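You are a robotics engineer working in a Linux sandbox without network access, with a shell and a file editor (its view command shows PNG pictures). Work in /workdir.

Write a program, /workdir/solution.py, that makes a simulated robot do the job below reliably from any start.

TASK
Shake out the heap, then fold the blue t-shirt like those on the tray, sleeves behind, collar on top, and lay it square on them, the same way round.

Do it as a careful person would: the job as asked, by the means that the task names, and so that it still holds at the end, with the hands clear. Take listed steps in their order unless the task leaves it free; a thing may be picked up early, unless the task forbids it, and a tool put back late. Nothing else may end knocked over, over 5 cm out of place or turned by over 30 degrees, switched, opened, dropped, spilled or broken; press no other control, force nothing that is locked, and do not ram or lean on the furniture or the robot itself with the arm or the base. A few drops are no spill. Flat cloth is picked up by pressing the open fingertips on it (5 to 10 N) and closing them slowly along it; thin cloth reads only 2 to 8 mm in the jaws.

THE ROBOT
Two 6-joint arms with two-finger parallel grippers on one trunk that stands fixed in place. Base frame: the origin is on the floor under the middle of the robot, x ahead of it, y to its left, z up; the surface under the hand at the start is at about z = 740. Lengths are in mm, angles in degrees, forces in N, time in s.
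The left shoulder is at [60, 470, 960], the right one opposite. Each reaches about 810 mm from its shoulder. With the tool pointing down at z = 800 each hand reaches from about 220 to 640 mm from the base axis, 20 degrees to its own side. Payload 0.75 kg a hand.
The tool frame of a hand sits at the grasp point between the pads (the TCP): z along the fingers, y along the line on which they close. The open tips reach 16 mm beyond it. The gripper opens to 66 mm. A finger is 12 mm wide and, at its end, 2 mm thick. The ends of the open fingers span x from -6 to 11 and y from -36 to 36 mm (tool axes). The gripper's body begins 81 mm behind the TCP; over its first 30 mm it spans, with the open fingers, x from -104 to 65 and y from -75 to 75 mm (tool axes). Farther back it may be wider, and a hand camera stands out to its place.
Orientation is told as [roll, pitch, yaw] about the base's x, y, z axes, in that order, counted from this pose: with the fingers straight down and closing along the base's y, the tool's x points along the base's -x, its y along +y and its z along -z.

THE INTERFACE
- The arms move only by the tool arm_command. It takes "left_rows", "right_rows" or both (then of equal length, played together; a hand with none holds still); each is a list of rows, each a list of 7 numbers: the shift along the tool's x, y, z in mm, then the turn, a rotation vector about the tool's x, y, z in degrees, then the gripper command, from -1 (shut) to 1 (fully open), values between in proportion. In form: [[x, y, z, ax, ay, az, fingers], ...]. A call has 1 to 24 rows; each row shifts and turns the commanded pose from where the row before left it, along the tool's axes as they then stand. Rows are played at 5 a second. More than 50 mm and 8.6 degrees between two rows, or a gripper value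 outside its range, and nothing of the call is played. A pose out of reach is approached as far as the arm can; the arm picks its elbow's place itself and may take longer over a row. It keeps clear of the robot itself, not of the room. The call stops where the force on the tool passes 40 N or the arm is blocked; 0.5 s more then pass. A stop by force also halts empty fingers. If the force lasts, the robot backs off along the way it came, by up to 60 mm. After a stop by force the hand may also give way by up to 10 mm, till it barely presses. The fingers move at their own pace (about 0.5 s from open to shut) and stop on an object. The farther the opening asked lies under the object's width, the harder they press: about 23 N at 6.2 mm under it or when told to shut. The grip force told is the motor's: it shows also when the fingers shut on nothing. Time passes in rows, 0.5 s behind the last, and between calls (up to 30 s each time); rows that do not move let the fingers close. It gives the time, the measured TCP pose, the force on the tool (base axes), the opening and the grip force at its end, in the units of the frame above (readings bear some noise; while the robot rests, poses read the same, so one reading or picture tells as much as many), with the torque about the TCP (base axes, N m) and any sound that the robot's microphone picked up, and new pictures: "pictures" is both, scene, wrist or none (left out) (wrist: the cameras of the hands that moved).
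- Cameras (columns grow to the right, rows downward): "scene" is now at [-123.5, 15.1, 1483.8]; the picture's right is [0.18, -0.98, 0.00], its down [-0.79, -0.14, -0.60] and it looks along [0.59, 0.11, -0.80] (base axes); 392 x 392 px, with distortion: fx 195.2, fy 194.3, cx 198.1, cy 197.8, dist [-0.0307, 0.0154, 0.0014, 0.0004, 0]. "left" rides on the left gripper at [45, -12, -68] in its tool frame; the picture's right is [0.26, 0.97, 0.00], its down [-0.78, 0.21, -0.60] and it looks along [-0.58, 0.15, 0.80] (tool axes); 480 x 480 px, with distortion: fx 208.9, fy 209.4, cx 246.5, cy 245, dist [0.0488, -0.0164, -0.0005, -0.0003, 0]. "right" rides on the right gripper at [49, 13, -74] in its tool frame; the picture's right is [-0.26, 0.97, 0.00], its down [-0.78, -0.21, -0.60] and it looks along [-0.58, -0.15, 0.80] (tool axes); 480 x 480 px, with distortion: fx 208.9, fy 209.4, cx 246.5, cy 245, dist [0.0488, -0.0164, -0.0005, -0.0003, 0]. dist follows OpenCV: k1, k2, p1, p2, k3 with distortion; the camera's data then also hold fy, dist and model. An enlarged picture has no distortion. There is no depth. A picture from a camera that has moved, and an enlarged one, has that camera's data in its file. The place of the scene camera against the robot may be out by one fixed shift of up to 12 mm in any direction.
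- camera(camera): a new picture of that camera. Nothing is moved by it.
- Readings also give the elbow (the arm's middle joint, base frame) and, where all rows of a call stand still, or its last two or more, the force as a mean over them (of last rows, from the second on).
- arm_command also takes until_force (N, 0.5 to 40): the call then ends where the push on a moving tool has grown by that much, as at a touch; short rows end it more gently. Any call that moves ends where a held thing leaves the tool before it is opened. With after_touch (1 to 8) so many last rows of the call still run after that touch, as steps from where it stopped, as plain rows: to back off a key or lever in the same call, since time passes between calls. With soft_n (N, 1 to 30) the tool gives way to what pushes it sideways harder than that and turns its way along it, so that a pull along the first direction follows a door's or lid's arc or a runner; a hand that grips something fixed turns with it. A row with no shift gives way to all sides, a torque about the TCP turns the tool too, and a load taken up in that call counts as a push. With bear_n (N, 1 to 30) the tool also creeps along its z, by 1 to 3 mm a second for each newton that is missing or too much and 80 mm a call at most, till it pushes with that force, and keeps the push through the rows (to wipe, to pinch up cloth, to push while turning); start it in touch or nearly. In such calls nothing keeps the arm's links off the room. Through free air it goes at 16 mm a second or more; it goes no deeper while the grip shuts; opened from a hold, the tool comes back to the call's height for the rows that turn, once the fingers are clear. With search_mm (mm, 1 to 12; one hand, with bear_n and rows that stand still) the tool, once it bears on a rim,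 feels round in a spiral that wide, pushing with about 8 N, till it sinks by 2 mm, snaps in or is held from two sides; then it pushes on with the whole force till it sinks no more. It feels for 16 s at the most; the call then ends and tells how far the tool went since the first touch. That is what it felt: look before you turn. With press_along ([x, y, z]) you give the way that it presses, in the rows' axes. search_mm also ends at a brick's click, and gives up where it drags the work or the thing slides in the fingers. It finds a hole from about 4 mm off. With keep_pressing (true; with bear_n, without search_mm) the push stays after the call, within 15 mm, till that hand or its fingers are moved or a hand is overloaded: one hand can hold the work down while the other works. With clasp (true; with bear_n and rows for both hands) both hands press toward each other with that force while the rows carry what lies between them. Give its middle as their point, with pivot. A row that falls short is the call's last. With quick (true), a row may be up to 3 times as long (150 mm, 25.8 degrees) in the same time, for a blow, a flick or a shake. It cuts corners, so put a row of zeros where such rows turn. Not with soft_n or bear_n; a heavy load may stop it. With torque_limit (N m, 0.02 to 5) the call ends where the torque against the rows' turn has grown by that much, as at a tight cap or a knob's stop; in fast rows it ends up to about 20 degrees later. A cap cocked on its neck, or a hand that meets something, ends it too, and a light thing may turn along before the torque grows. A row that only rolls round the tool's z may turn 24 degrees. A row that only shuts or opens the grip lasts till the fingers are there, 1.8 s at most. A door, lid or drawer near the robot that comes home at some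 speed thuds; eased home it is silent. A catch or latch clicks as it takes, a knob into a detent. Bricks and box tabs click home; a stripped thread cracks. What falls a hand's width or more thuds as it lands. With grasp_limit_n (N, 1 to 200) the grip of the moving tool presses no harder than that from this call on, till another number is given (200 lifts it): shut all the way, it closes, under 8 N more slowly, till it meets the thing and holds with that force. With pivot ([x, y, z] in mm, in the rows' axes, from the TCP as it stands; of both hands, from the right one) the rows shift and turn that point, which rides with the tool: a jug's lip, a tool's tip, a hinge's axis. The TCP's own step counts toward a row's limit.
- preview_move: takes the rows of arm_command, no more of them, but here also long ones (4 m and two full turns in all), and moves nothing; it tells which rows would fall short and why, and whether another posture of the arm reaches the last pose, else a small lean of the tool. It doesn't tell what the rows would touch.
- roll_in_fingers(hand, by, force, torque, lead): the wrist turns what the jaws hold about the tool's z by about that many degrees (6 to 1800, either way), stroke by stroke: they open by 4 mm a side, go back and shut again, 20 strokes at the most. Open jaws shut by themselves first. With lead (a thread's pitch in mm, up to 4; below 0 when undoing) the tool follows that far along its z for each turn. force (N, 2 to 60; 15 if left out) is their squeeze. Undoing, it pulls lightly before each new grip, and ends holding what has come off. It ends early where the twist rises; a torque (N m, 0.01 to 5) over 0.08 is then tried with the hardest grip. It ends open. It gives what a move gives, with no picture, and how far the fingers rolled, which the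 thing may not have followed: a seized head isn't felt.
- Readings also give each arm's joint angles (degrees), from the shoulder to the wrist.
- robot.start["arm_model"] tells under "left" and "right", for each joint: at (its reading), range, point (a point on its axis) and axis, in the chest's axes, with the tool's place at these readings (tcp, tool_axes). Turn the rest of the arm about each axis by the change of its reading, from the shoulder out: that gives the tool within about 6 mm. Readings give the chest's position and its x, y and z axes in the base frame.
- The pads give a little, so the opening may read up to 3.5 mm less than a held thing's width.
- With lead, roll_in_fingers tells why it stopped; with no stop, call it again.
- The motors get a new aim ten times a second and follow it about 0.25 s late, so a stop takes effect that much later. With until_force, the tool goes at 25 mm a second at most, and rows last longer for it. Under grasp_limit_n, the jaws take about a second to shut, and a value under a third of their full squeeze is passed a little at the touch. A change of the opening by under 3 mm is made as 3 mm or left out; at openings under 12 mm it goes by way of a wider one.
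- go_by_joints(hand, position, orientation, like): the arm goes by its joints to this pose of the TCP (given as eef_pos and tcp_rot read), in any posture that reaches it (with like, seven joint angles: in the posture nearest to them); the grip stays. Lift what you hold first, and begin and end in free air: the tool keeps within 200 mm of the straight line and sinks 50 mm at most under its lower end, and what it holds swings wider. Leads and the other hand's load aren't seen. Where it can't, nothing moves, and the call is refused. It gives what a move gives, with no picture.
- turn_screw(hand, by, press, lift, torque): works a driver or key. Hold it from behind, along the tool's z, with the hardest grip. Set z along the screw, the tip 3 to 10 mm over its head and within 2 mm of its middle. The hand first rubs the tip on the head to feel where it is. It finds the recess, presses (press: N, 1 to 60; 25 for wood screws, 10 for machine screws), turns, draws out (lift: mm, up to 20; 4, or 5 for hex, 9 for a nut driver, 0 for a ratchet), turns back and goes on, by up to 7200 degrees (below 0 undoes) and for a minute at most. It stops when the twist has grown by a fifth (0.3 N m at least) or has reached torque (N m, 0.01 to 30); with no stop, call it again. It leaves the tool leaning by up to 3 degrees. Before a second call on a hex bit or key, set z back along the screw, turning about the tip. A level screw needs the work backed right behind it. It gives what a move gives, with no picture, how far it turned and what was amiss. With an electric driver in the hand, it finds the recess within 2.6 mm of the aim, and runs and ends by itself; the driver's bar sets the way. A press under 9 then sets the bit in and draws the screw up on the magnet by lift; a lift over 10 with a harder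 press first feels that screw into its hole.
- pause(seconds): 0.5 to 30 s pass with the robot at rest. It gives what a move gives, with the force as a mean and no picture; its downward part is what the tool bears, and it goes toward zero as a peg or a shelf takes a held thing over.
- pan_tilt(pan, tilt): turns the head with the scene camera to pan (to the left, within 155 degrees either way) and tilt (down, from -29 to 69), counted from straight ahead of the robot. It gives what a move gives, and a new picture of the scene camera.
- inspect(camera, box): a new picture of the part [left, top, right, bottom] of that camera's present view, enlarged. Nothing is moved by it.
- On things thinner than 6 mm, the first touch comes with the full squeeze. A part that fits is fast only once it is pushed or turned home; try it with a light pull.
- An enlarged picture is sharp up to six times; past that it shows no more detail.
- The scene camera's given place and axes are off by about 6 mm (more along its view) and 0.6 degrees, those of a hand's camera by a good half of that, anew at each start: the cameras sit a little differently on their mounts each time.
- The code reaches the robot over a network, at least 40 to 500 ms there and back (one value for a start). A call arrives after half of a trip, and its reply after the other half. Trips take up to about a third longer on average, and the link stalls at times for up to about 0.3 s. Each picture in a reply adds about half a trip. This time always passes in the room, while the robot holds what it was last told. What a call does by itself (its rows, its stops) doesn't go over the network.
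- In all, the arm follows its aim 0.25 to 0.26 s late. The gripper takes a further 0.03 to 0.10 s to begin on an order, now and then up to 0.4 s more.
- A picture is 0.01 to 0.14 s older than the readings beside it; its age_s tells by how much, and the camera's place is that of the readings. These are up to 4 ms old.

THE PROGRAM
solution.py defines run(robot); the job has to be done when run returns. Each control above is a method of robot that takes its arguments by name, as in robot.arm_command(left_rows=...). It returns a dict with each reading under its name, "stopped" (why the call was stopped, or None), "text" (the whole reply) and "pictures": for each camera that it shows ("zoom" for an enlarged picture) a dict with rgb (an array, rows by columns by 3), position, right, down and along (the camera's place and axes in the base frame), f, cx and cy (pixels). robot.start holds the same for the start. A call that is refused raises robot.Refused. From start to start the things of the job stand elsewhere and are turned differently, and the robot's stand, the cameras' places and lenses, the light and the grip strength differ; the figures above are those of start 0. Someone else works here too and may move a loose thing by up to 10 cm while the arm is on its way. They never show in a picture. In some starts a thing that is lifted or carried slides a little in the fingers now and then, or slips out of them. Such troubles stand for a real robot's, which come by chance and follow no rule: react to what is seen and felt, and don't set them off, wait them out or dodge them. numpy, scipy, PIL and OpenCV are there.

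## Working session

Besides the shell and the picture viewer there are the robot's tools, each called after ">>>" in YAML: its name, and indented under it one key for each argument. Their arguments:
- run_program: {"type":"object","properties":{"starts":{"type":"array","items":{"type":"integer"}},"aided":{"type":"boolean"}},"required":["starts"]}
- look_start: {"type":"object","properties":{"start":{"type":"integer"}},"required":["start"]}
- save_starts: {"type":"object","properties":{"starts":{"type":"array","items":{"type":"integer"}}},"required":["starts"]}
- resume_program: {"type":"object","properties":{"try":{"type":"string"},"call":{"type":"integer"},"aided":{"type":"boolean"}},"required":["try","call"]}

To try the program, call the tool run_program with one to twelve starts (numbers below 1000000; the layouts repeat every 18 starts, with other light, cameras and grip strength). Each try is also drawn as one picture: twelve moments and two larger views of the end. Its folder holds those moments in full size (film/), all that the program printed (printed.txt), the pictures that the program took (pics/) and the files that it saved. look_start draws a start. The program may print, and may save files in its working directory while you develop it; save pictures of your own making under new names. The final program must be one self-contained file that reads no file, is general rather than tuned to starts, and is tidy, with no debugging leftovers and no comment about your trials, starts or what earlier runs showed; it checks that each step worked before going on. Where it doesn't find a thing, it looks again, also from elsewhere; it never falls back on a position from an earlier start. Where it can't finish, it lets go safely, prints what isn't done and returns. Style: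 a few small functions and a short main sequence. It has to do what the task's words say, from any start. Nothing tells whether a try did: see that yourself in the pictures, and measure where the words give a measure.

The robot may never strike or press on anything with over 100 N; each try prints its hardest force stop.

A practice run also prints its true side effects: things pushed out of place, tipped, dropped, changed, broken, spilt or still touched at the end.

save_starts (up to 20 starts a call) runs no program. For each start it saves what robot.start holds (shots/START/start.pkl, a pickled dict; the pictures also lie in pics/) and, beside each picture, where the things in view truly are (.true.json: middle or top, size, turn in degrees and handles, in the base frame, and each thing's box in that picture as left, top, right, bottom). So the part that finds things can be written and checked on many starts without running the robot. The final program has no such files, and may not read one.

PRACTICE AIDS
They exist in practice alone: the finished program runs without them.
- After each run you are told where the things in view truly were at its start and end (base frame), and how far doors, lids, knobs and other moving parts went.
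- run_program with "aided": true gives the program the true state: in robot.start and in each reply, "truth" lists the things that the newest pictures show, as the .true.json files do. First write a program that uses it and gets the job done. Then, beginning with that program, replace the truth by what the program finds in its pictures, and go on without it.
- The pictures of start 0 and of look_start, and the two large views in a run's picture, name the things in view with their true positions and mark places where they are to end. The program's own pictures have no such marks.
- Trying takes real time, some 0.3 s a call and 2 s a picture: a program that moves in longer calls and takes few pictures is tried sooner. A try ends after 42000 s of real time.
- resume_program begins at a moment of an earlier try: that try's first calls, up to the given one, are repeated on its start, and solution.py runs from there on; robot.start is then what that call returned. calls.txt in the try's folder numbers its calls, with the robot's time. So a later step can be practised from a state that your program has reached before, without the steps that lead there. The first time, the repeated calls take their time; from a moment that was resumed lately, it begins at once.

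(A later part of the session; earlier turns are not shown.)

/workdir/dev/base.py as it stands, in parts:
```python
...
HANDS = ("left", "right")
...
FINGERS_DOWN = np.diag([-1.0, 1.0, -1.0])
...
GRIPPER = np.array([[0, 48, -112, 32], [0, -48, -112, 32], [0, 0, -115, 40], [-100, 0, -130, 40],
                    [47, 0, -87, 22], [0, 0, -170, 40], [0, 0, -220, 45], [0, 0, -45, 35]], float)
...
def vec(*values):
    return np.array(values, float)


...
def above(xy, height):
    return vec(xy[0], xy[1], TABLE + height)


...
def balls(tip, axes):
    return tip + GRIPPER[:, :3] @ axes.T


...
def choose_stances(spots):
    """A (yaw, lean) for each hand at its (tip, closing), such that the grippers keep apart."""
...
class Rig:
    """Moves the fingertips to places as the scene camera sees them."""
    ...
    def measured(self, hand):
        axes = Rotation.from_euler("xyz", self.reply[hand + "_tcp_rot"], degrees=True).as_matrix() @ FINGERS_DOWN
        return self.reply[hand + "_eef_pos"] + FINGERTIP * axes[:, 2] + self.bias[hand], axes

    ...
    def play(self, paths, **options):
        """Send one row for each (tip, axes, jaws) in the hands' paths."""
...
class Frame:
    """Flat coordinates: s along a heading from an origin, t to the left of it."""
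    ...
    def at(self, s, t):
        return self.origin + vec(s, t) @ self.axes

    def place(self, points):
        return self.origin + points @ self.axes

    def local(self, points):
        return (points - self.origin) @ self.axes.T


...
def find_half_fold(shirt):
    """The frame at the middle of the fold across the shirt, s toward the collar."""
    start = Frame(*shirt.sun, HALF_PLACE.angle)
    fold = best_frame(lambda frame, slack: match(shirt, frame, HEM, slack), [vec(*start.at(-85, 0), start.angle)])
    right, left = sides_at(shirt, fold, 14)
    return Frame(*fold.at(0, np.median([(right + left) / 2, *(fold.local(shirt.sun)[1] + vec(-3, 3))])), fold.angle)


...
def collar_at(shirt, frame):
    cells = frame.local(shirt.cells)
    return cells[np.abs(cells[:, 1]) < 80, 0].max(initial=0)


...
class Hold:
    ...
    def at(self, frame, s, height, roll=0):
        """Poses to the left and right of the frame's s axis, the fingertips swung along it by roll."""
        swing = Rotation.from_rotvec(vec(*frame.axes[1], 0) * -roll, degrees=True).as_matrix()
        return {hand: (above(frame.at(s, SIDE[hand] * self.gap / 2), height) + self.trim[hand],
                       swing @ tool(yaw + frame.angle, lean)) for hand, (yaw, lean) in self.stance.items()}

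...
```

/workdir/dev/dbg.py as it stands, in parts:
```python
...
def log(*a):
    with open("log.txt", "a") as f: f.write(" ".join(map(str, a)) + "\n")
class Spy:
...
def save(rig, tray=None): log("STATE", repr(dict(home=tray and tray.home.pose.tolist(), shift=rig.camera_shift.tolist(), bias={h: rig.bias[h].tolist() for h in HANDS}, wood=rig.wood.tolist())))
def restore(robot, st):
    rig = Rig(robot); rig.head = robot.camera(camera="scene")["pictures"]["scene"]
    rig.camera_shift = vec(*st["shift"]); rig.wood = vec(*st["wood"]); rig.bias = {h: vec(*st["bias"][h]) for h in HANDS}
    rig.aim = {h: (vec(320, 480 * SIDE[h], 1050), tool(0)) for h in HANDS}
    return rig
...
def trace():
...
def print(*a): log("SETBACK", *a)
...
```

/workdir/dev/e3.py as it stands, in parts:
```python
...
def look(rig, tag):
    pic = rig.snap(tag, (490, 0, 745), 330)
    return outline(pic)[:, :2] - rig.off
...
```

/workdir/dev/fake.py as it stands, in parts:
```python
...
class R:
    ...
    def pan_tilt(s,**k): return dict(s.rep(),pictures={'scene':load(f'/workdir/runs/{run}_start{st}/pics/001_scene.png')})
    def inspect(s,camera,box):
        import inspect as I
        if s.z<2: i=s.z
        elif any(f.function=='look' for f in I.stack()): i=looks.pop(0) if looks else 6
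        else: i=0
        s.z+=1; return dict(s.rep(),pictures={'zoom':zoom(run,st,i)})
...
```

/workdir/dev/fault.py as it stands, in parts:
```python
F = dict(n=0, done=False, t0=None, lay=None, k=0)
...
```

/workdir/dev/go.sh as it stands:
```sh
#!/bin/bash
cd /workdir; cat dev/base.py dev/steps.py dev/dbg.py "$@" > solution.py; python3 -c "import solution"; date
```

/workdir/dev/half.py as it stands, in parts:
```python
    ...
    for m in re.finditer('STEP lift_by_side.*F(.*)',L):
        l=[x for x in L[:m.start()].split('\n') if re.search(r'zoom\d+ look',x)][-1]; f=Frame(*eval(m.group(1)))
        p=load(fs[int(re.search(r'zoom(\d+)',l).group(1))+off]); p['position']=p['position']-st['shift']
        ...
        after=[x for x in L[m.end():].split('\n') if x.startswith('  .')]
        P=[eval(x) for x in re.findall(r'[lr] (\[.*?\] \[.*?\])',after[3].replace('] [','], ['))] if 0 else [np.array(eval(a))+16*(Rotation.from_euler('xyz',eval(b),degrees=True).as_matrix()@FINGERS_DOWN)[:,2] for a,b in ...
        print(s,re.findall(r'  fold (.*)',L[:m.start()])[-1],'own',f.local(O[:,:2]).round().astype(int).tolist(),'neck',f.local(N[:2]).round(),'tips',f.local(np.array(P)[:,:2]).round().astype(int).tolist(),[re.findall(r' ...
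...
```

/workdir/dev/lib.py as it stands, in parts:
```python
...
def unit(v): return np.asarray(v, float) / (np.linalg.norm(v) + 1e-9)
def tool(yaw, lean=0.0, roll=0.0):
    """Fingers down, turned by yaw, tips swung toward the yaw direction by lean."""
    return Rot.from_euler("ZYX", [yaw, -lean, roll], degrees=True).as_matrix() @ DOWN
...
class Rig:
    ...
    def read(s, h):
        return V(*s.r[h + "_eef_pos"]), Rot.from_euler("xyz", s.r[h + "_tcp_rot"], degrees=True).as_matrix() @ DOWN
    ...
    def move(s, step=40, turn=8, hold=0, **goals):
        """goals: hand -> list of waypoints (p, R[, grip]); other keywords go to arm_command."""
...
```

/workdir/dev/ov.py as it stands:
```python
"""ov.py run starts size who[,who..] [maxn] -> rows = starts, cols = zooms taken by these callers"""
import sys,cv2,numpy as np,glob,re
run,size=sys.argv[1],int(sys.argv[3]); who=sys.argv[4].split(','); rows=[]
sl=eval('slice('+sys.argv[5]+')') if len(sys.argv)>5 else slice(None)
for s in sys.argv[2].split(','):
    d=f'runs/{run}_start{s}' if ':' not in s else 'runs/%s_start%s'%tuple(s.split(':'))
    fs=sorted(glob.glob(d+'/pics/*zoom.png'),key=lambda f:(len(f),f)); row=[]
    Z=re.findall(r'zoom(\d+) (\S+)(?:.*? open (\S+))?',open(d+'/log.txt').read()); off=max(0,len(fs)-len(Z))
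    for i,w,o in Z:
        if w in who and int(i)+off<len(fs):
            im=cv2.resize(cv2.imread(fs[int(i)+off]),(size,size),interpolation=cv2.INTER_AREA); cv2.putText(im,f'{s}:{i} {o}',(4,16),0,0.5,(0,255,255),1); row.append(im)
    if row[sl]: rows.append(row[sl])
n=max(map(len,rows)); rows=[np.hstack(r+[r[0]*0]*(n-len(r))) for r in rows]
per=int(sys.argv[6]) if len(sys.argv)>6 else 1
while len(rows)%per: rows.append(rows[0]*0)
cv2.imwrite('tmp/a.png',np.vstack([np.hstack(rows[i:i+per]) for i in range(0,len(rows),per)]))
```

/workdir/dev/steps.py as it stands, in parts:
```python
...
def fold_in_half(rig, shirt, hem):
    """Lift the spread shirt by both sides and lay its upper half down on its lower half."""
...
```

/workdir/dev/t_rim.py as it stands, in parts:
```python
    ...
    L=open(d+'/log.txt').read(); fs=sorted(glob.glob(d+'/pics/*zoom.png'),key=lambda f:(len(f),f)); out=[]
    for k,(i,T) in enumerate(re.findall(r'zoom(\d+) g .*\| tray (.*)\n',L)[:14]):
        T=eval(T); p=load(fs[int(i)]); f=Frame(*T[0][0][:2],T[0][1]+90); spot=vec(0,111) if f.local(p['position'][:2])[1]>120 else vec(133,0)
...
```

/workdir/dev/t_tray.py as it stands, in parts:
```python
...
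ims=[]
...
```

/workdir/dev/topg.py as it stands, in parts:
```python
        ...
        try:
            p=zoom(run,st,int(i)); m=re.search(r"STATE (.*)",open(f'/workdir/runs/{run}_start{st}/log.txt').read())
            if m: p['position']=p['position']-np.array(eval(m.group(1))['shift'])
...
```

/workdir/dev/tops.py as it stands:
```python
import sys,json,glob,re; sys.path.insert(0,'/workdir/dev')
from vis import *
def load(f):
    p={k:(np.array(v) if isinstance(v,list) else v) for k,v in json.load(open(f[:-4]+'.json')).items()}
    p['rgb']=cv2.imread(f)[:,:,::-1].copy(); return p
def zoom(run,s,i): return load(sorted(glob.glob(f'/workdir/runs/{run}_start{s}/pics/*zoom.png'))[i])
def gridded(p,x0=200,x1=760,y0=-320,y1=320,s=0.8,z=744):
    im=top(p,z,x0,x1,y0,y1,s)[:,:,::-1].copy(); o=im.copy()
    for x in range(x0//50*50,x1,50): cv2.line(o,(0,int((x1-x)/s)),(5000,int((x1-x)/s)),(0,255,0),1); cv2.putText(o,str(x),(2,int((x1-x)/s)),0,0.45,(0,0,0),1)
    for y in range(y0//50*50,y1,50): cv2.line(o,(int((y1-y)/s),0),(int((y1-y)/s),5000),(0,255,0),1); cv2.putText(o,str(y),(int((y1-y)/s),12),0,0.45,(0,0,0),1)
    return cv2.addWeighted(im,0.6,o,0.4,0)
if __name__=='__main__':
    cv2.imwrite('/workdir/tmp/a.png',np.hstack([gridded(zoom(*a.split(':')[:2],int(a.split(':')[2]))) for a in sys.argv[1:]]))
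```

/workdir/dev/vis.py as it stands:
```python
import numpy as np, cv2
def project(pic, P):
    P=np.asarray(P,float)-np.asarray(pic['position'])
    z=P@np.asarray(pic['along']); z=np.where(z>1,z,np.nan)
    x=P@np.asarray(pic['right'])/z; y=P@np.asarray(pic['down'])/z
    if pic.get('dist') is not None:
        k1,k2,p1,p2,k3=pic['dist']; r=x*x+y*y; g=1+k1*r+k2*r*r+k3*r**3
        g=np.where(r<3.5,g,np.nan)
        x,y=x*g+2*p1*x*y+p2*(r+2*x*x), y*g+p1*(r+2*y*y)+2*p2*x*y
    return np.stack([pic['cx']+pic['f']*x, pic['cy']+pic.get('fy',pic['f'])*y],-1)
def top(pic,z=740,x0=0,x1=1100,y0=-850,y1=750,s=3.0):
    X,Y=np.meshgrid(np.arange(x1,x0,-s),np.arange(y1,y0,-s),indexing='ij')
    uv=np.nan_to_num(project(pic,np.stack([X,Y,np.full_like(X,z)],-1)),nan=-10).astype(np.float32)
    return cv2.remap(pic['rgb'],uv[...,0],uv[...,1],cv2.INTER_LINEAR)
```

```bash
cd /workdir && ST=$(grep STATE runs/019_start3/log.txt | head -1 | cut -c7-) && cat > dev/e15.py <<EOF

def rock(rig, hands, angle, jaws, n=6, rest=3):
    paths = {}
    for h in hands:
        tip, axes = rig.aim[h]
        hinge = unit(np.cross(axes[:, 1], vec(0, 0, 1)))
        k = int(np.ceil(abs(angle) / 5)) or 1
        paths[h] = [(tip, Rotation.from_rotvec(hinge * angle * min(i, k) / k, degrees=True).as_matrix() @ axes, jaws) for i in range(1, k + 1 + rest)]
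    rig.play(paths, bear_n=n)
    for h in hands:
        tip, axes = rig.measured(h)
        log("ROCK", h, "tilt", round(np.degrees(np.arcsin(axes[2, 1])), 1), "z", tip.round(1), rig.reply[h + "_moment"], rig.reply[h + "_wrist_force"])

def run(robot):
    trace(); robot = Spy(robot); rig = restore(robot, $ST); save(rig)
    shirt = look(rig, 8); fold = find_half_fold(shirt); top = collar_at(shirt, fold)
    spots = {"left": (fold.at(24, -98), fold.angle + 90, 40), "right": (fold.at(top - 75, -100), fold.angle + 90, -30)}
    chosen = choose_stances({hand: (above(xy, 0), *wishes) for hand, (xy, *wishes) in spots.items()}); jaws = 48
    def poses(height): return {hand: (above(spots[hand][0], height), tool(*way), jaws) for hand, way in chosen.items()}
    rig.move(poses(130), speed=400, quick=True)
    for h in HANDS: robot.camera(camera=h)
    rig.move(poses(40), poses(8), speed=160)
    for a in (0, -8, 4, 4, 4, 4, -4, -4):
        rock(rig, HANDS, a, jaws)
    for h in HANDS: robot.inspect(camera=h, box=[106, 100, 386, 380])
EOF
dev/go.sh dev/e15.py
```

```text
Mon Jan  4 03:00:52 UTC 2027
```

>>> resume_program:
  try: "019_start3"
  call: 72
  aided: true

```text
start 3: the program ran to its end; ended at 128 s after 16 calls; force stops 0; side effects: tee tray was pushed out of place; tee pile is still touched; tee blue is still touched; picture: runs/020_start3/film.png
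truly, at the start (base frame, mm): blue t-shirt middle [464.0, 125.0, 774.0], its own corners (two of the hem, then the upper outer ends) [[386.0, 106.0, 741.0], [455.0, 127.0, 741.0], [526.0, 35.0, 741.0], [398.0, 192.0, 741.0]], the middle of its top edge [554.0, 115.0, 748.0], 20% lying open; folded white t-shirt middle [441.0, -440.0, 776.0], turned -65.0 degrees; folded yellow t-shirt middle [448.0, -433.0, 755.0], turned -68.0 degrees; linen tray middle [443.0, -434.0, 746.0], turned -67.0 degrees
truly, at the end (base frame, mm): blue t-shirt middle [459.0, 121.0, 746.0], its own corners (two of the hem, then the upper outer ends) [[637.0, 92.0, 742.0], [347.0, 1.0, 745.0], [307.0, 72.0, 741.0], [663.0, 176.0, 749.0]], the middle of its top edge [489.0, 5.0, 742.0], 54% lying open; folded white t-shirt middle [467.0, -195.0, 773.0], turned -163.0 degrees; folded yellow t-shirt middle [479.0, -205.0, 755.0], turned -166.0 degrees; linen tray middle [471.0, -201.0, 746.0], turned -165.0 degrees
```

```bash
cd /workdir; ls runs | tail -2; grep ROCK runs/020*/log.txt | sort -s -k2,2
```

```text
019_start9
020_start3
ROCK left tilt 0.1 z [351.4 166.  744.2] [0.21, 0.09, 0.05] [-2.9, 3.2, 12.4]
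ROCK left tilt -7.7 z [351.5 167.4 747.1] [0.12, -0.27, 0.04] [-2.5, 1.9, 8.0]
ROCK left tilt -4.1 z [352.9 165.6 745.6] [0.24, -0.04, 0.07] [1.8, -1.0, 9.3]
ROCK left tilt 0.1 z [352.8 164.8 744.5] [0.03, -0.05, -0.04] [-0.1, 0.6, 9.8]
ROCK left tilt 3.8 z [353.  163.9 745.7] [-0.03, 0.32, -0.09] [2.4, -1.6, 9.0]
ROCK left tilt 8.0 z [352.6 163.  747.9] [0.05, 0.38, -0.05] [1.6, -2.9, 8.8]
ROCK left tilt 4.0 z [350.  165.5 746.1] [-0.07, 0.12, 0.02] [-2.9, 4.5, 8.5]
ROCK left tilt 0.3 z [350.3 165.9 744.5] [0.08, -0.06, 0.02] [-4.7, 4.2, 9.1]
ROCK right tilt -0.4 z [392.1  32.9 749.1] [-1.08, -0.35, 0.0] [-5.3, -5.1, 10.2]
ROCK right tilt -9.0 z [391.   33.2 750.4] [-1.31, -0.85, -0.48] [-8.3, -5.9, 12.2]
ROCK right tilt -4.8 z [392.4  34.  749.1] [-1.25, -0.71, -0.36] [-0.3, 0.4, 9.8]
ROCK right tilt -0.2 z [394.5  34.5 747.8] [-1.35, -0.52, -0.07] [2.9, 4.4, 9.7]
ROCK right tilt 4.3 z [396.6  36.1 748.9] [-1.58, -0.58, -0.05] [4.4, 3.3, 10.4]
ROCK right tilt 8.8 z [398.8  37.4 750. ] [-1.64, -0.49, 0.18] [7.6, 6.9, 9.1]
ROCK right tilt 5.2 z [396.1  36.  749.6] [-1.02, -0.53, 0.42] [-3.7, -5.1, 10.6]
ROCK right tilt 0.3 z [394.7  34.7 748.7] [-1.17, -0.56, 0.06] [-5.4, -5.3, 11.3]
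```

```bash
cd /workdir; ls runs/020_start3/film runs/020_start3/pics; rm -f tmp/a.png; python3 -c "
import cv2,glob
fs=sorted(glob.glob('runs/020_start3/film/*'));print([cv2.imread(f).shape for f in fs[-3:]])
im=cv2.imread('runs/020_start3/film.png');print(im.shape);h=im.shape[0];cv2.imwrite('tmp/a.png',im[int(h*0.55):])"
```

```text
runs/020_start3/film:
00_0s.png
01_11s.png
02_23s.png
03_35s.png
04_50s.png
05_62s.png
06_73s.png
07_85s.png
08_97s.png
09_110s.png
10_120s.png
11_128s.png

runs/020_start3/pics:
091_zoom.json
091_zoom.png
092_scene.json
092_scene.png
093_zoom.json
093_zoom.png
095_left.json
095_left.png
096_right.json
096_right.png
108_zoom.json
108_zoom.png
109_zoom.json
109_zoom.png
[(400, 640, 3), (400, 640, 3), (400, 640, 3)]
(1000, 1280, 3)
```

View /workdir/tmp/a.png

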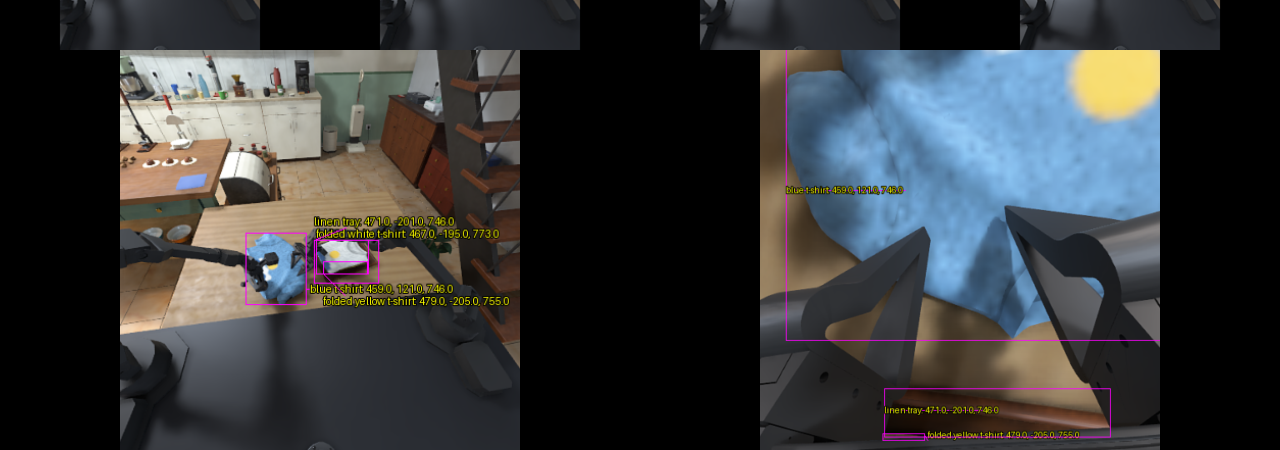

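```bash
cd /workdir && cat > dev/e16.py <<EOF

def run(robot):
    trace(); robot = Spy(robot); rig = Rig(robot)
    rig.head = rig.robot.pan_tilt(pan=0, tilt=30)["pictures"]["scene"]
    rig.move({"left": (vec(400, 170, 1050), tool(-90), 40), "right": (vec(400, -170, 1050), tool(90), 40)}, rest=2)
    for h in HANDS:
        p = rig.zoom(rig.tip(h) + (0, 0, 130), 200); im = p["rgb"][:, :, ::-1].copy(); tip, axes = rig.measured(h)
        for c, r in zip(balls(tip, axes), GRIPPER[:, 3]):
            cv2.circle(im, tuple(project(p, c).astype(int).tolist()), int(r * p["f"] / np.linalg.norm(c - p["position"])), (0, 255, 0), 1)
        cv2.circle(im, tuple(project(p, tip).astype(int).tolist()), 3, (0, 0, 255), 1)
        cv2.imwrite(h + "_g.png", im)
EOF
dev/go.sh dev/e16.py
```

```text
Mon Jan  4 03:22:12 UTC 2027
```

>>> run_program:
  starts: [3]
  aided: true

```text
start 3: the program ran to its end; ended at 5 s after 4 calls; force stops 0; side effects: none; picture: runs/021_start3/film.png
truly, at the start (base frame, mm): blue t-shirt middle [464.0, 125.0, 774.0], its own corners (two of the hem, then the upper outer ends) [[386.0, 106.0, 741.0], [455.0, 127.0, 741.0], [526.0, 35.0, 741.0], [398.0, 192.0, 741.0]], the middle of its top edge [554.0, 115.0, 748.0], 20% lying open; folded white t-shirt middle [441.0, -440.0, 776.0], turned -65.0 degrees; folded yellow t-shirt middle [448.0, -433.0, 755.0], turned -68.0 degrees; linen tray middle [443.0, -434.0, 746.0], turned -67.0 degrees
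truly, at the end (base frame, mm): blue t-shirt middle [464.0, 125.0, 774.0], its own corners (two of the hem, then the upper outer ends) [[386.0, 106.0, 741.0], [455.0, 127.0, 741.0], [526.0, 35.0, 741.0], [398.0, 192.0, 741.0]], the middle of its top edge [554.0, 115.0, 748.0], 20% lying open; folded white t-shirt middle [441.0, -440.0, 776.0], turned -65.0 degrees; folded yellow t-shirt middle [448.0, -433.0, 755.0], turned -68.0 degrees; linen tray middle [443.0, -434.0, 746.0], turned -67.0 degrees
```

```bash
cd /workdir && rm -f tmp/a.png; python3 -c "
import cv2,numpy as np
cv2.imwrite('tmp/a.png',np.hstack([cv2.imread(f'runs/021_start3/{h}_g.png') for h in ('left','right')]))"
```

```text
(no output)
```

View /workdir/tmp/a.png

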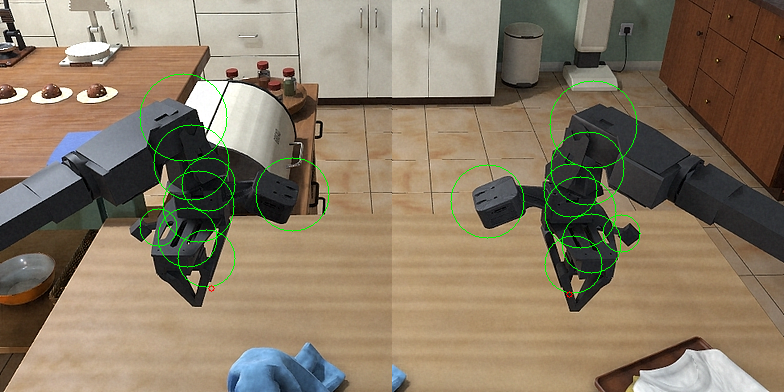

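```bash
cd /workdir && rm -f tmp/a.png; python3 dev/fin.py 019 0,8,9,14,6,13 look_at_pile 0 && cp tmp/a.png tmp/b.png && python3 dev/fin.py 017 3,5,6,10,13,17 run 0 && python3 -c "
import cv2,numpy as np
cv2.imwrite('tmp/a.png',np.vstack([cv2.imread('tmp/b.png'),cv2.imread('tmp/a.png')]))"
```

```text
0 corners [[-104, 67, 13], [-84, -117, 15], [73, 83, 9], [94, -82, 15]] own [[-1, -71, 1], [-56, -98, 9], [20, -31, 17], [-17, 2, 7]] neck [21, -113, 1] top 53.0 open 0.26
8 corners [[-108, -83, 13], [-103, 105, 10], [98, 102, 5], [110, -78, 9]] own [[82, 42, 1], [98, -33, 1], [18, 44, 9], [5, 8, 9]] neck [97, 4, 12] top 37.0 open 0.29
9 corners [[-108, -100, 19], [-72, 113, 3], [85, 112, 25], [109, -87, 17]] own [[84, 35, 1], [67, -35, 3], [-5, 40, 11], [50, 12, 0]] neck [114, -10, 1] top 49.0 open 0.3
14 corners [[-111, -78, 21], [-82, 105, 8], [90, 91, 9], [103, -88, 22]] own [[62, 22, 1], [77, -25, 1], [12, 49, 9], [-17, -7, 4]] neck [103, -14, 2] top 49.0 open 0.27
6 corners [[-144, 58, 22], [-100, -100, 19], [67, 73, 6], [94, -37, 13]] own [[-39, -39, 1], [-32, 35, 26], [-12, 43, 20], [-40, 9, 8]] neck [73, 35, 4] top 56.0 open 0.25
13 corners [[-152, 55, 25], [-118, -85, 16], [78, 79, 6], [84, -71, 15]] own [[-27, -32, 2], [-35, 58, 34], [16, 44, 15], [-51, -2, 9]] neck [79, 42, 1] top 50.0 open 0.27
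3 corners [[-157, 82, -6], [-134, -73, -4], [72, 104, 6], [87, -81, 15]] own [[-53, -14, 3], [-91, 51, 19], [-2, 50, 14], [-13, -14, 9]] neck [90, 7, 1] top 42.0 open 0.32
5 corners [[-117, -95, 9], [-100, 119, -6], [74, 102, 14], [90, -91, 18]] own [[67, 50, 1], [66, -27, 7], [5, 50, 11], [-11, 22, 9]] neck [95, -7, 1] top 39.0 open 0.31
6 corners [[-121, -100, 12], [-118, 89, 19], [67, 111, 26], [82, -94, 16]] own [[59, 34, 1], [48, -47, 7], [-4, 27, 18], [18, -2, 0]] neck [85, -2, 1] top 40.0 open 0.3
10 corners [[-130, 70, 27], [-128, -83, 6], [77, 76, 17], [85, -98, 12]] own [[44, -8, 1], [41, -42, 10], [20, 34, 22], [-16, -9, 6]] neck [91, 1, 1] top 44.0 open 0.28
13 corners [[-126, -88, 17], [-120, 109, 8], [88, 97, 10], [94, -94, 17]] own [[46, 39, 7], [57, -42, 7], [6, 51, 11], [-8, 7, 3]] neck [102, -10, 1] top 29.0 open 0.33
17 corners [[-124, 108, 17], [-121, -87, 14], [81, 98, 11], [93, -88, 15]] own [[49, 37, 1], [47, -54, 7], [8, 45, 15], [-20, 8, 9]] neck [100, -2, 1] top 32.0 open 0.31
```

View /workdir/tmp/a.png

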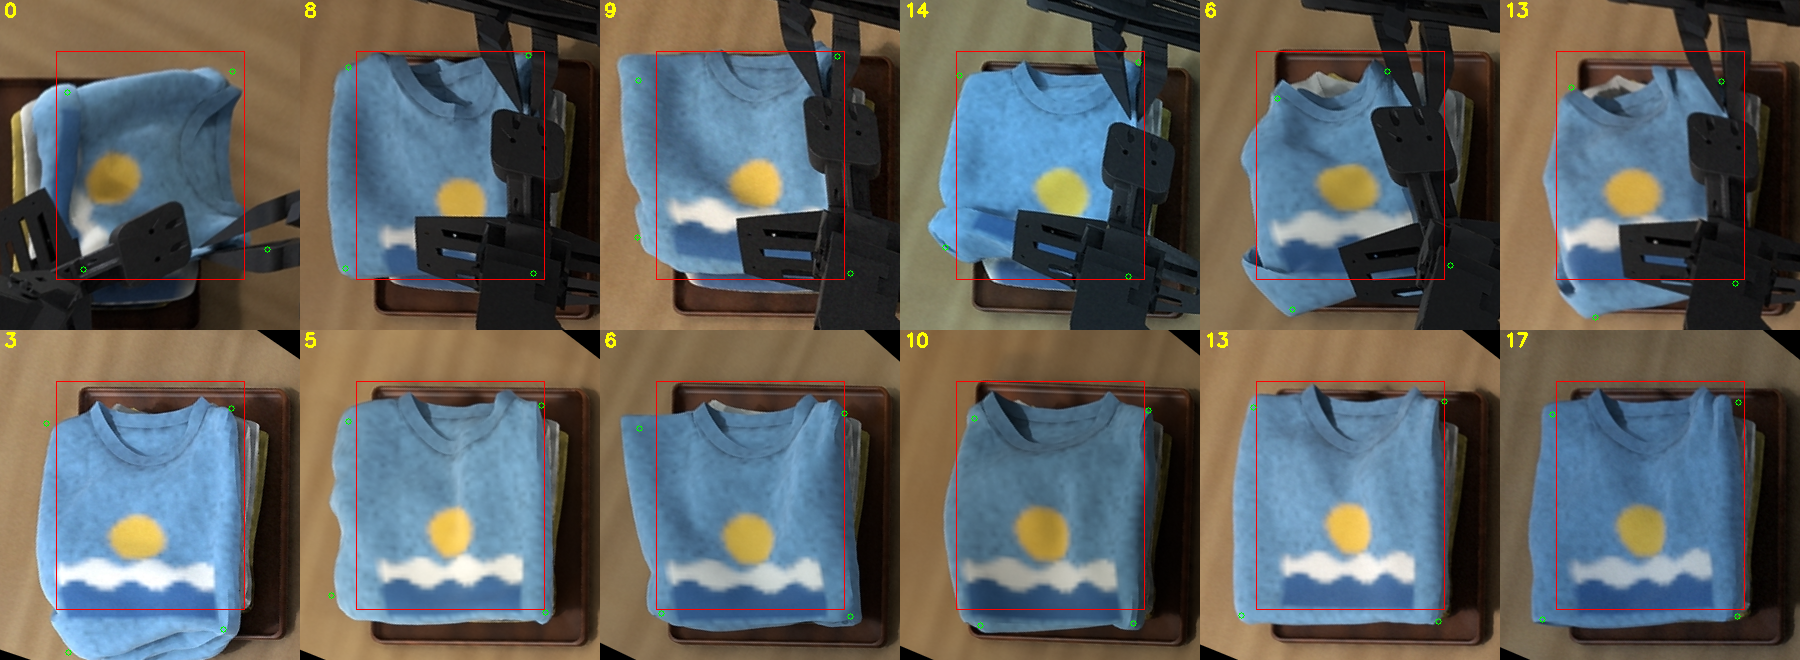

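```bash
cd /workdir && cat > dev/spread.py <<'EOF'
"""spread.py run:start,...: the spread shirt before fold_in_half, in the hem's frame"""
import sys; sys.path.insert(0,'/workdir/dev')
from base import *
from tops import load
import re,glob
run=sys.argv[1]; ims=[]
for s in sys.argv[2].split(','):
    d=f'runs/{run}_start{s}' if ':' not in s else 'runs/%s_start%s'%tuple(s.split(':')); L=open(d+'/log.txt').read(); st=eval(re.search("STATE (.*)",L).group(1)); fs=sorted(glob.glob(d+'/pics/*zoom.png'),key=lambda f:(len(f),f))
    for m in list(re.finditer('STEP fold_in_half.*F(.*)',L))[:1]:
        l=[x for x in L[:m.start()].split('\n') if re.search(r'zoom\d+ look',x)][-1]; f=Frame(*eval(m.group(1)))
        p=load(fs[int(re.search(r'zoom(\d+)',l).group(1))]); p['position']=p['position']-st['shift']
        O=np.array(eval(l.split('own')[1].split('neck')[0])); N=np.array(eval(l.split('neck')[1].split('open')[0]))
        after=[x for x in L[m.end():].split('\n') if x.startswith('  .')]
        P=[np.array(eval(a))+16*(Rotation.from_euler('xyz',eval(b),degrees=True).as_matrix()@FINGERS_DOWN)[:,2] for a,b in re.findall(r' [lr] (\[.*?\]) (\[.*?\])',after[3])]
        print(s,re.findall(r'  hem (.*) patch',L[:m.start()])[-1],'own',f.local(O[:2,:2]).round().astype(int).tolist(),'neck',f.local(N[:2]).round(),'tips',f.local(np.array(P)[:,:2]).round().astype(int).tolist(),[re.findall(r'o=(\S+)',x) for x in (after[3],)])
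        S,Tt=np.meshgrid(np.arange(470,-40,-1.6),np.arange(280,-280,-1.6),indexing='ij'); px=project(p,np.dstack([f.place(np.dstack([S,Tt])),S*0+745])).astype(np.float32)
        im=cv2.remap(p['rgb'][:,:,::-1].copy(),px[...,0],px[...,1],cv2.INTER_LINEAR)
        for Q,c in ((O,(0,255,0)),(np.array(P),(0,0,255))):
            for a,b in f.local(Q[:,:2]): cv2.circle(im,(int((280-b)/1.6),int((470-a)/1.6)),3,c,1)
        cv2.putText(im,s,(4,16),0,0.6,(0,255,255),2); ims.append(im)
n=min(4,len(ims))
while len(ims)%n: ims.append(ims[0]*0)
cv2.imwrite('tmp/a.png',np.vstack([np.hstack(ims[i:i+n]) for i in range(0,len(ims),n)]))
EOF
rm -f tmp/a.png; python3 dev/spread.py 019 0,3,6,7,8,9,13,14; python3 - <<'EOF'
import json,glob
f=sorted(glob.glob('/workdir/shots/*/pics/*scene.true.json'))[0]; print(open(f).read()[:1500])
EOF
```

```text
0 F[269, 7, 0] [0.96, 0.73] 405 own [[19, 145], [22, -135]] neck [385. -20.] tips [[176, 138], [170, -148]] [['5.1', '5.1']]
3 F[278, 10, -2] [0.95, 0.72] 391 own [[9, 152], [16, -143]] neck [377. -15.] tips [[160, 144], [159, -144]] [['5.2', '3.8']]
6 F[258, 1, 1] [0.97, 0.93] 409 own [[30, 145], [19, -143]] neck [390. -14.] tips [[178, 142], [172, -141]] [['2.8', '4.2']]
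7 F[265, 11, 1] [0.94, 0.94] 404 own [[28, 138], [22, -142]] neck [389. -12.] tips [[175, 144], [166, -141]] [['5.1', '4.0']]
8 F[261, 4, 2] [0.92, 0.85] 416 own [[14, 153], [9, -134]] neck [388. -20.] tips [[185, 143], [185, -147]] [['4.6', '4.2']]
9 F[252, 7, 3] [0.96, 0.92] 414 own [[37, 137], [19, -144]] neck [398. -10.] tips [[180, 144], [181, -146]] [['2.2', '3.1']]
13 F[271, 14, 1] [0.92, 0.73] 394 own [[24, 142], [9, -140]] neck [379.  11.] tips [[165, 150], [161, -144]] [['3.7', '4.4']]
14 F[277, 9, 1] [0.93, 0.53] 394 own [[3, 146], [11, -141]] neck [376. -10.] tips [[159, 144], [165, -146]] [['3.8', '4.6']]
{"time_s": 0.0, "things": [{"name": "blue t-shirt", "centre": [459.0, 52.0, 774.0], "corners": [[392.0, 142.0, 747.0], [457.0, -74.0, 752.0], [523.0, -41.0, 776.0], [436.0, 170.0, 744.0]], "top_z": 857.0, "own_corners": [[384.0, 78.0, 741.0], [453.0, 58.0, 741.0], [461.0, -58.0, 741.0], [442.0, 143.0, 741.0]], "lies_open": 0.2, "neck": [529.0, -6.0, 748.0], "box": [187, 170, 238, 205]}]}
```

View /workdir/tmp/a.png

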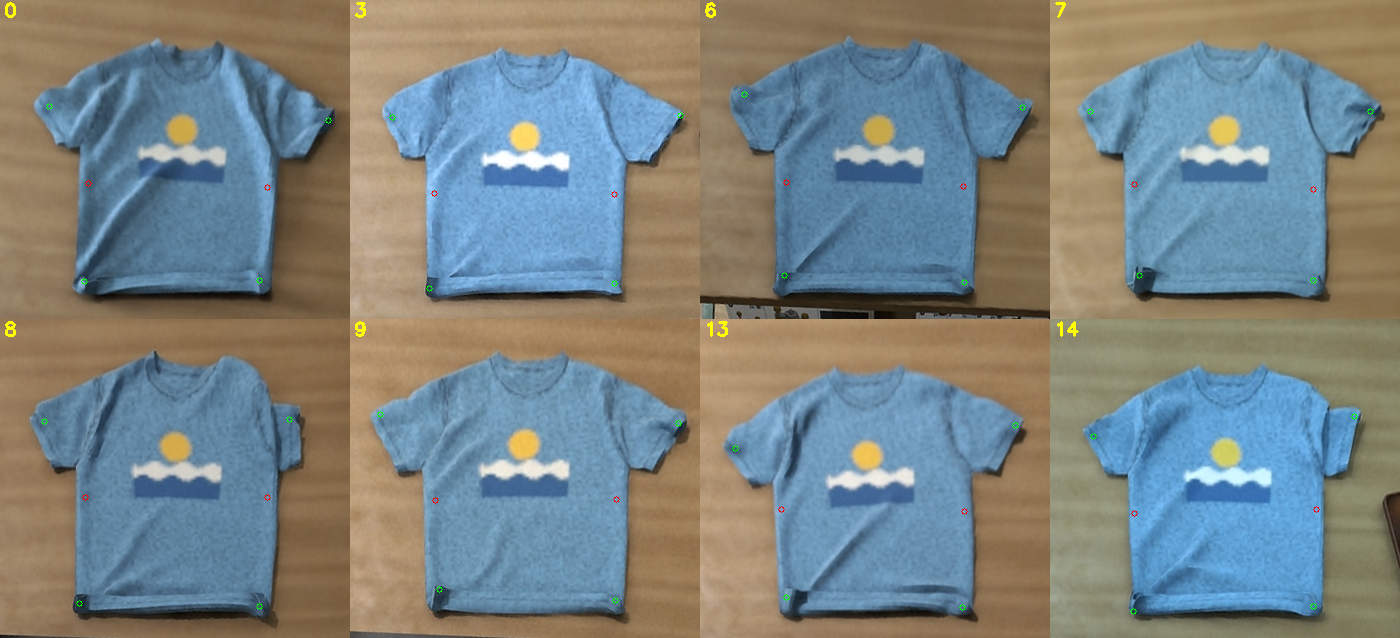

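```bash
cd /workdir && rm -f tmp/a.png; python3 dev/ov.py 019 1,4,5,7,10 190 look 1,11; for s in 1 4 5 7 10; do echo -n "$s: "; grep -E "^STEP|SETBACK" runs/019_start$s/log.txt | awk '{print ($1=="STEP")?$2:"!"$4$5$6}' | sed 's/lay_by_//' | head -14 | tr '\n' ' '; echo; done
```

```text
1: corners !FORCED corners !thehandswould corners !apinchcaught corners corners corners hem lay_aside corners corners hem 
4: corners hem !FORCED corners corners corners corners corners corners corners corners corners 
5: corners hem fold_in_half !FORCED corners hem lay_aside lay_aside corners lay_aside lay_aside corners !apinchcaught corners 
7: corners hem fold_in_half fold_onto_pile lift_by_side lay_on_pile !FORCED !thefingersmissed !thefingersmissed !thefingersmissed corners corners corners corners 
10: corners lay_aside hem lay_aside lay_aside corners corners corners corners corners corners corners !apinchcaught corners 
```

View /workdir/tmp/a.png

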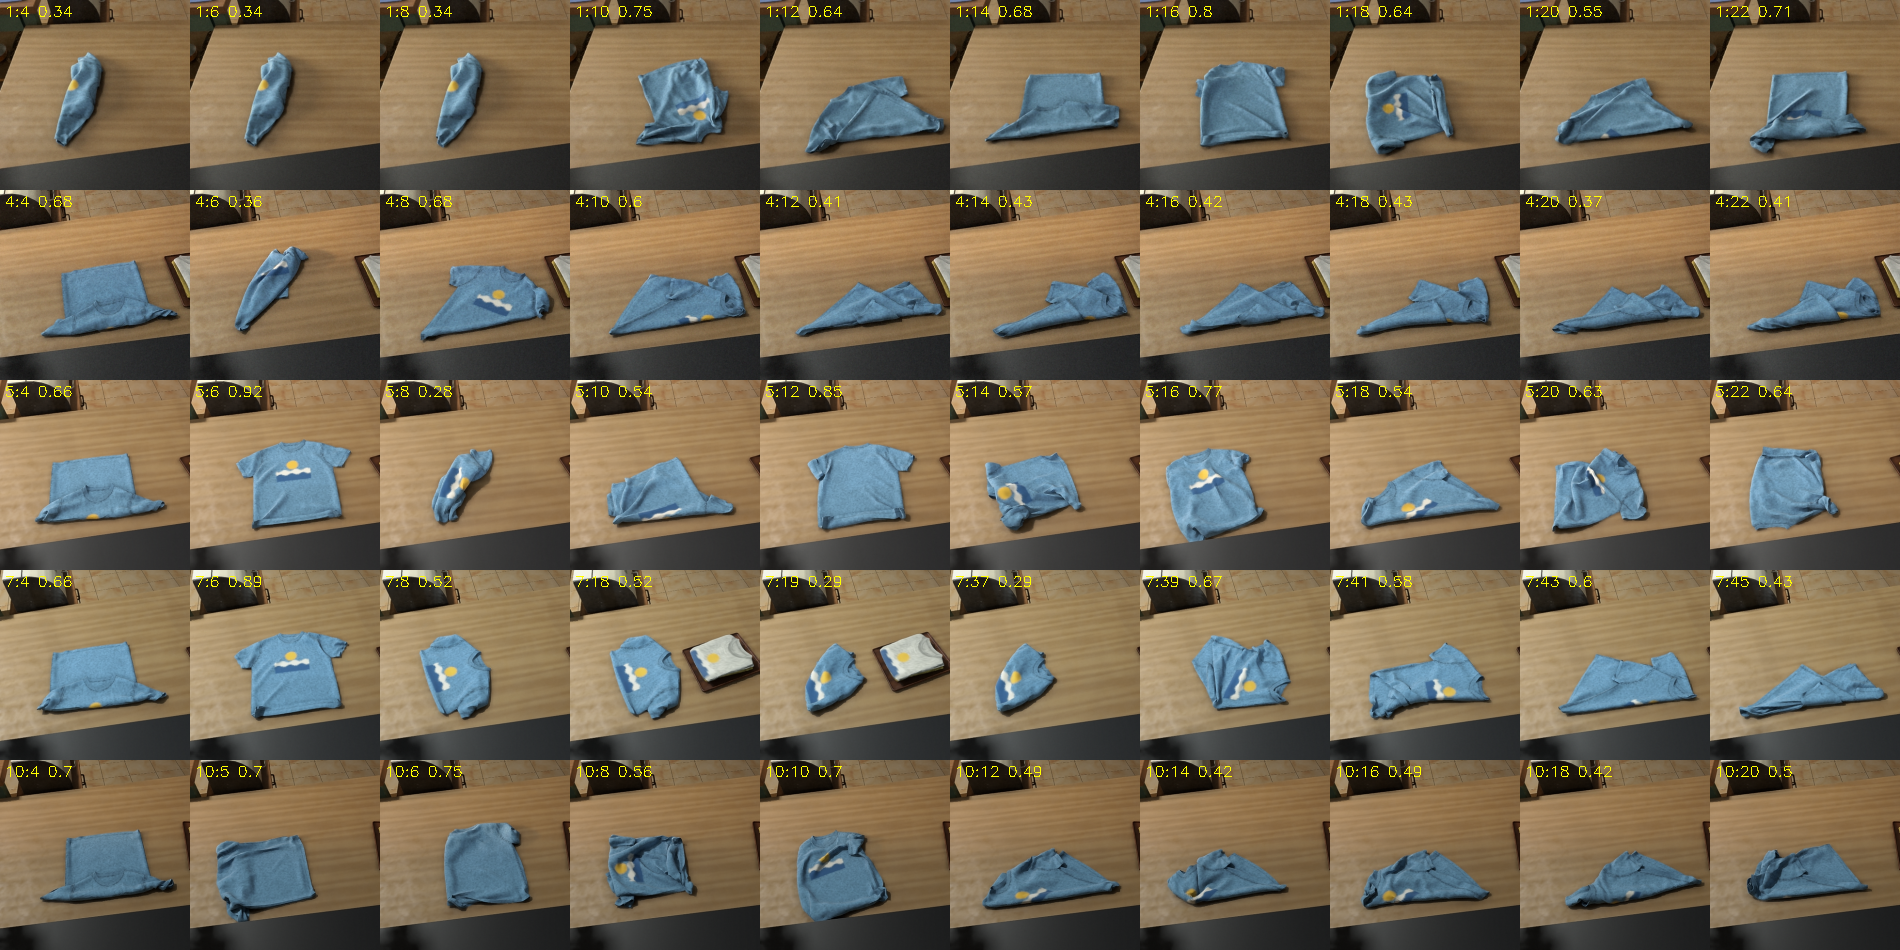

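```bash
cd /workdir; cat dev/t_tray2.py; rm -f tmp/a.png; python3 dev/ov.py 019 0,1,3,4,5,6,7,8,9,10,13,14,017:2,017:17 260 find_tray 0,1 7
```

```text
import sys; sys.path.insert(0,'/workdir/dev')
from base import *
from tops import load
import re,glob,time
from multiprocessing import Pool
class G: pass
def one(d):
    out=[]; L=open(d+'/log.txt').read(); m=re.search("STATE (.*)",L); fs=sorted(glob.glob(d+'/pics/*zoom.png'),key=lambda f:(len(f),f)); rng=np.random.default_rng(0)
    if m: st=eval(m.group(1))
    else:
        h=load(d+'/pics/001_scene.png'); spots=np.array([above(xy,0) for xy in itertools.product(range(300,700,20),range(-250,350,20))]); c,r=np.round(project(h,spots)).astype(int).T
        st=dict(wood=np.median(h['rgb'][r,c],0),shift=np.mean([eval(x) for x in re.findall(r'  sight (.*)',L)[:2]],0))
    for k,l in enumerate([l for l in L.split('\n') if re.search(r'zoom\d+ find_tray',l)]):
        i=int(re.search(r'zoom(\d+)',l).group(1)); p=load(fs[i]); p['position']=p['position']-st['shift']; T=eval(l.split('| tray')[1])
        if not T: continue
        f=Frame(*T[0][0][:2],T[0][1]+90); g=G(); g.wood=vec(*st['wood']); g.zoom=lambda *a:p; t=time.time()
        try:
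            F=find_tray(g,None if k==0 else Frame(*f.pose+rng.uniform(-1,1,3)*(60,60,25))); out.append((d[5:],i,*f.local(F.origin),wrap(F.angle-f.angle),match(Patch(from_above(p,tray_edge(p,g.wood),6)),F,TRAY_RIM),time.time()-t))
        except Setback: out.append((d[5:],i,99,99,99,0,0))
    return out
R=sum(Pool(8).map(one,sorted(sum([glob.glob(f'runs/{r}_start*') for r in sys.argv[1].split(',')],[]))),[]); A=np.array([r[2:] for r in R])
ok=(np.abs(A[:,:2]).max(1)<18)&(np.abs(A[:,2])<4); print(len(A),A[ok].mean(0).round(2),A[ok].std(0).round(2),np.sort(A[ok,3])[:10].round(2))
ims=[]
for r,o in zip(R,ok):
    if not o or r[5]<0.4:
        print(r[:2],np.round(r[2:6],2)); d='runs/'+r[0]; p=load(sorted(glob.glob(d+'/pics/*zoom.png'),key=lambda f:(len(f),f))[r[1]]); m=re.search("STATE (.*)",open(d+'/log.txt').read()); im=p['rgb'][:,:,::-1].copy()
        if m: im[tray_edge(p,vec(*eval(m.group(1))['wood']))]=(0,255,0)
        ims.append(cv2.resize(im,(280,280)))
ims=ims[:12]
while len(ims)%6: ims.append(ims[0]*0)
if ims: cv2.imwrite('tmp/a.png',np.vstack([np.hstack(ims[i:i+6]) for i in range(0,len(ims),6)]))
```

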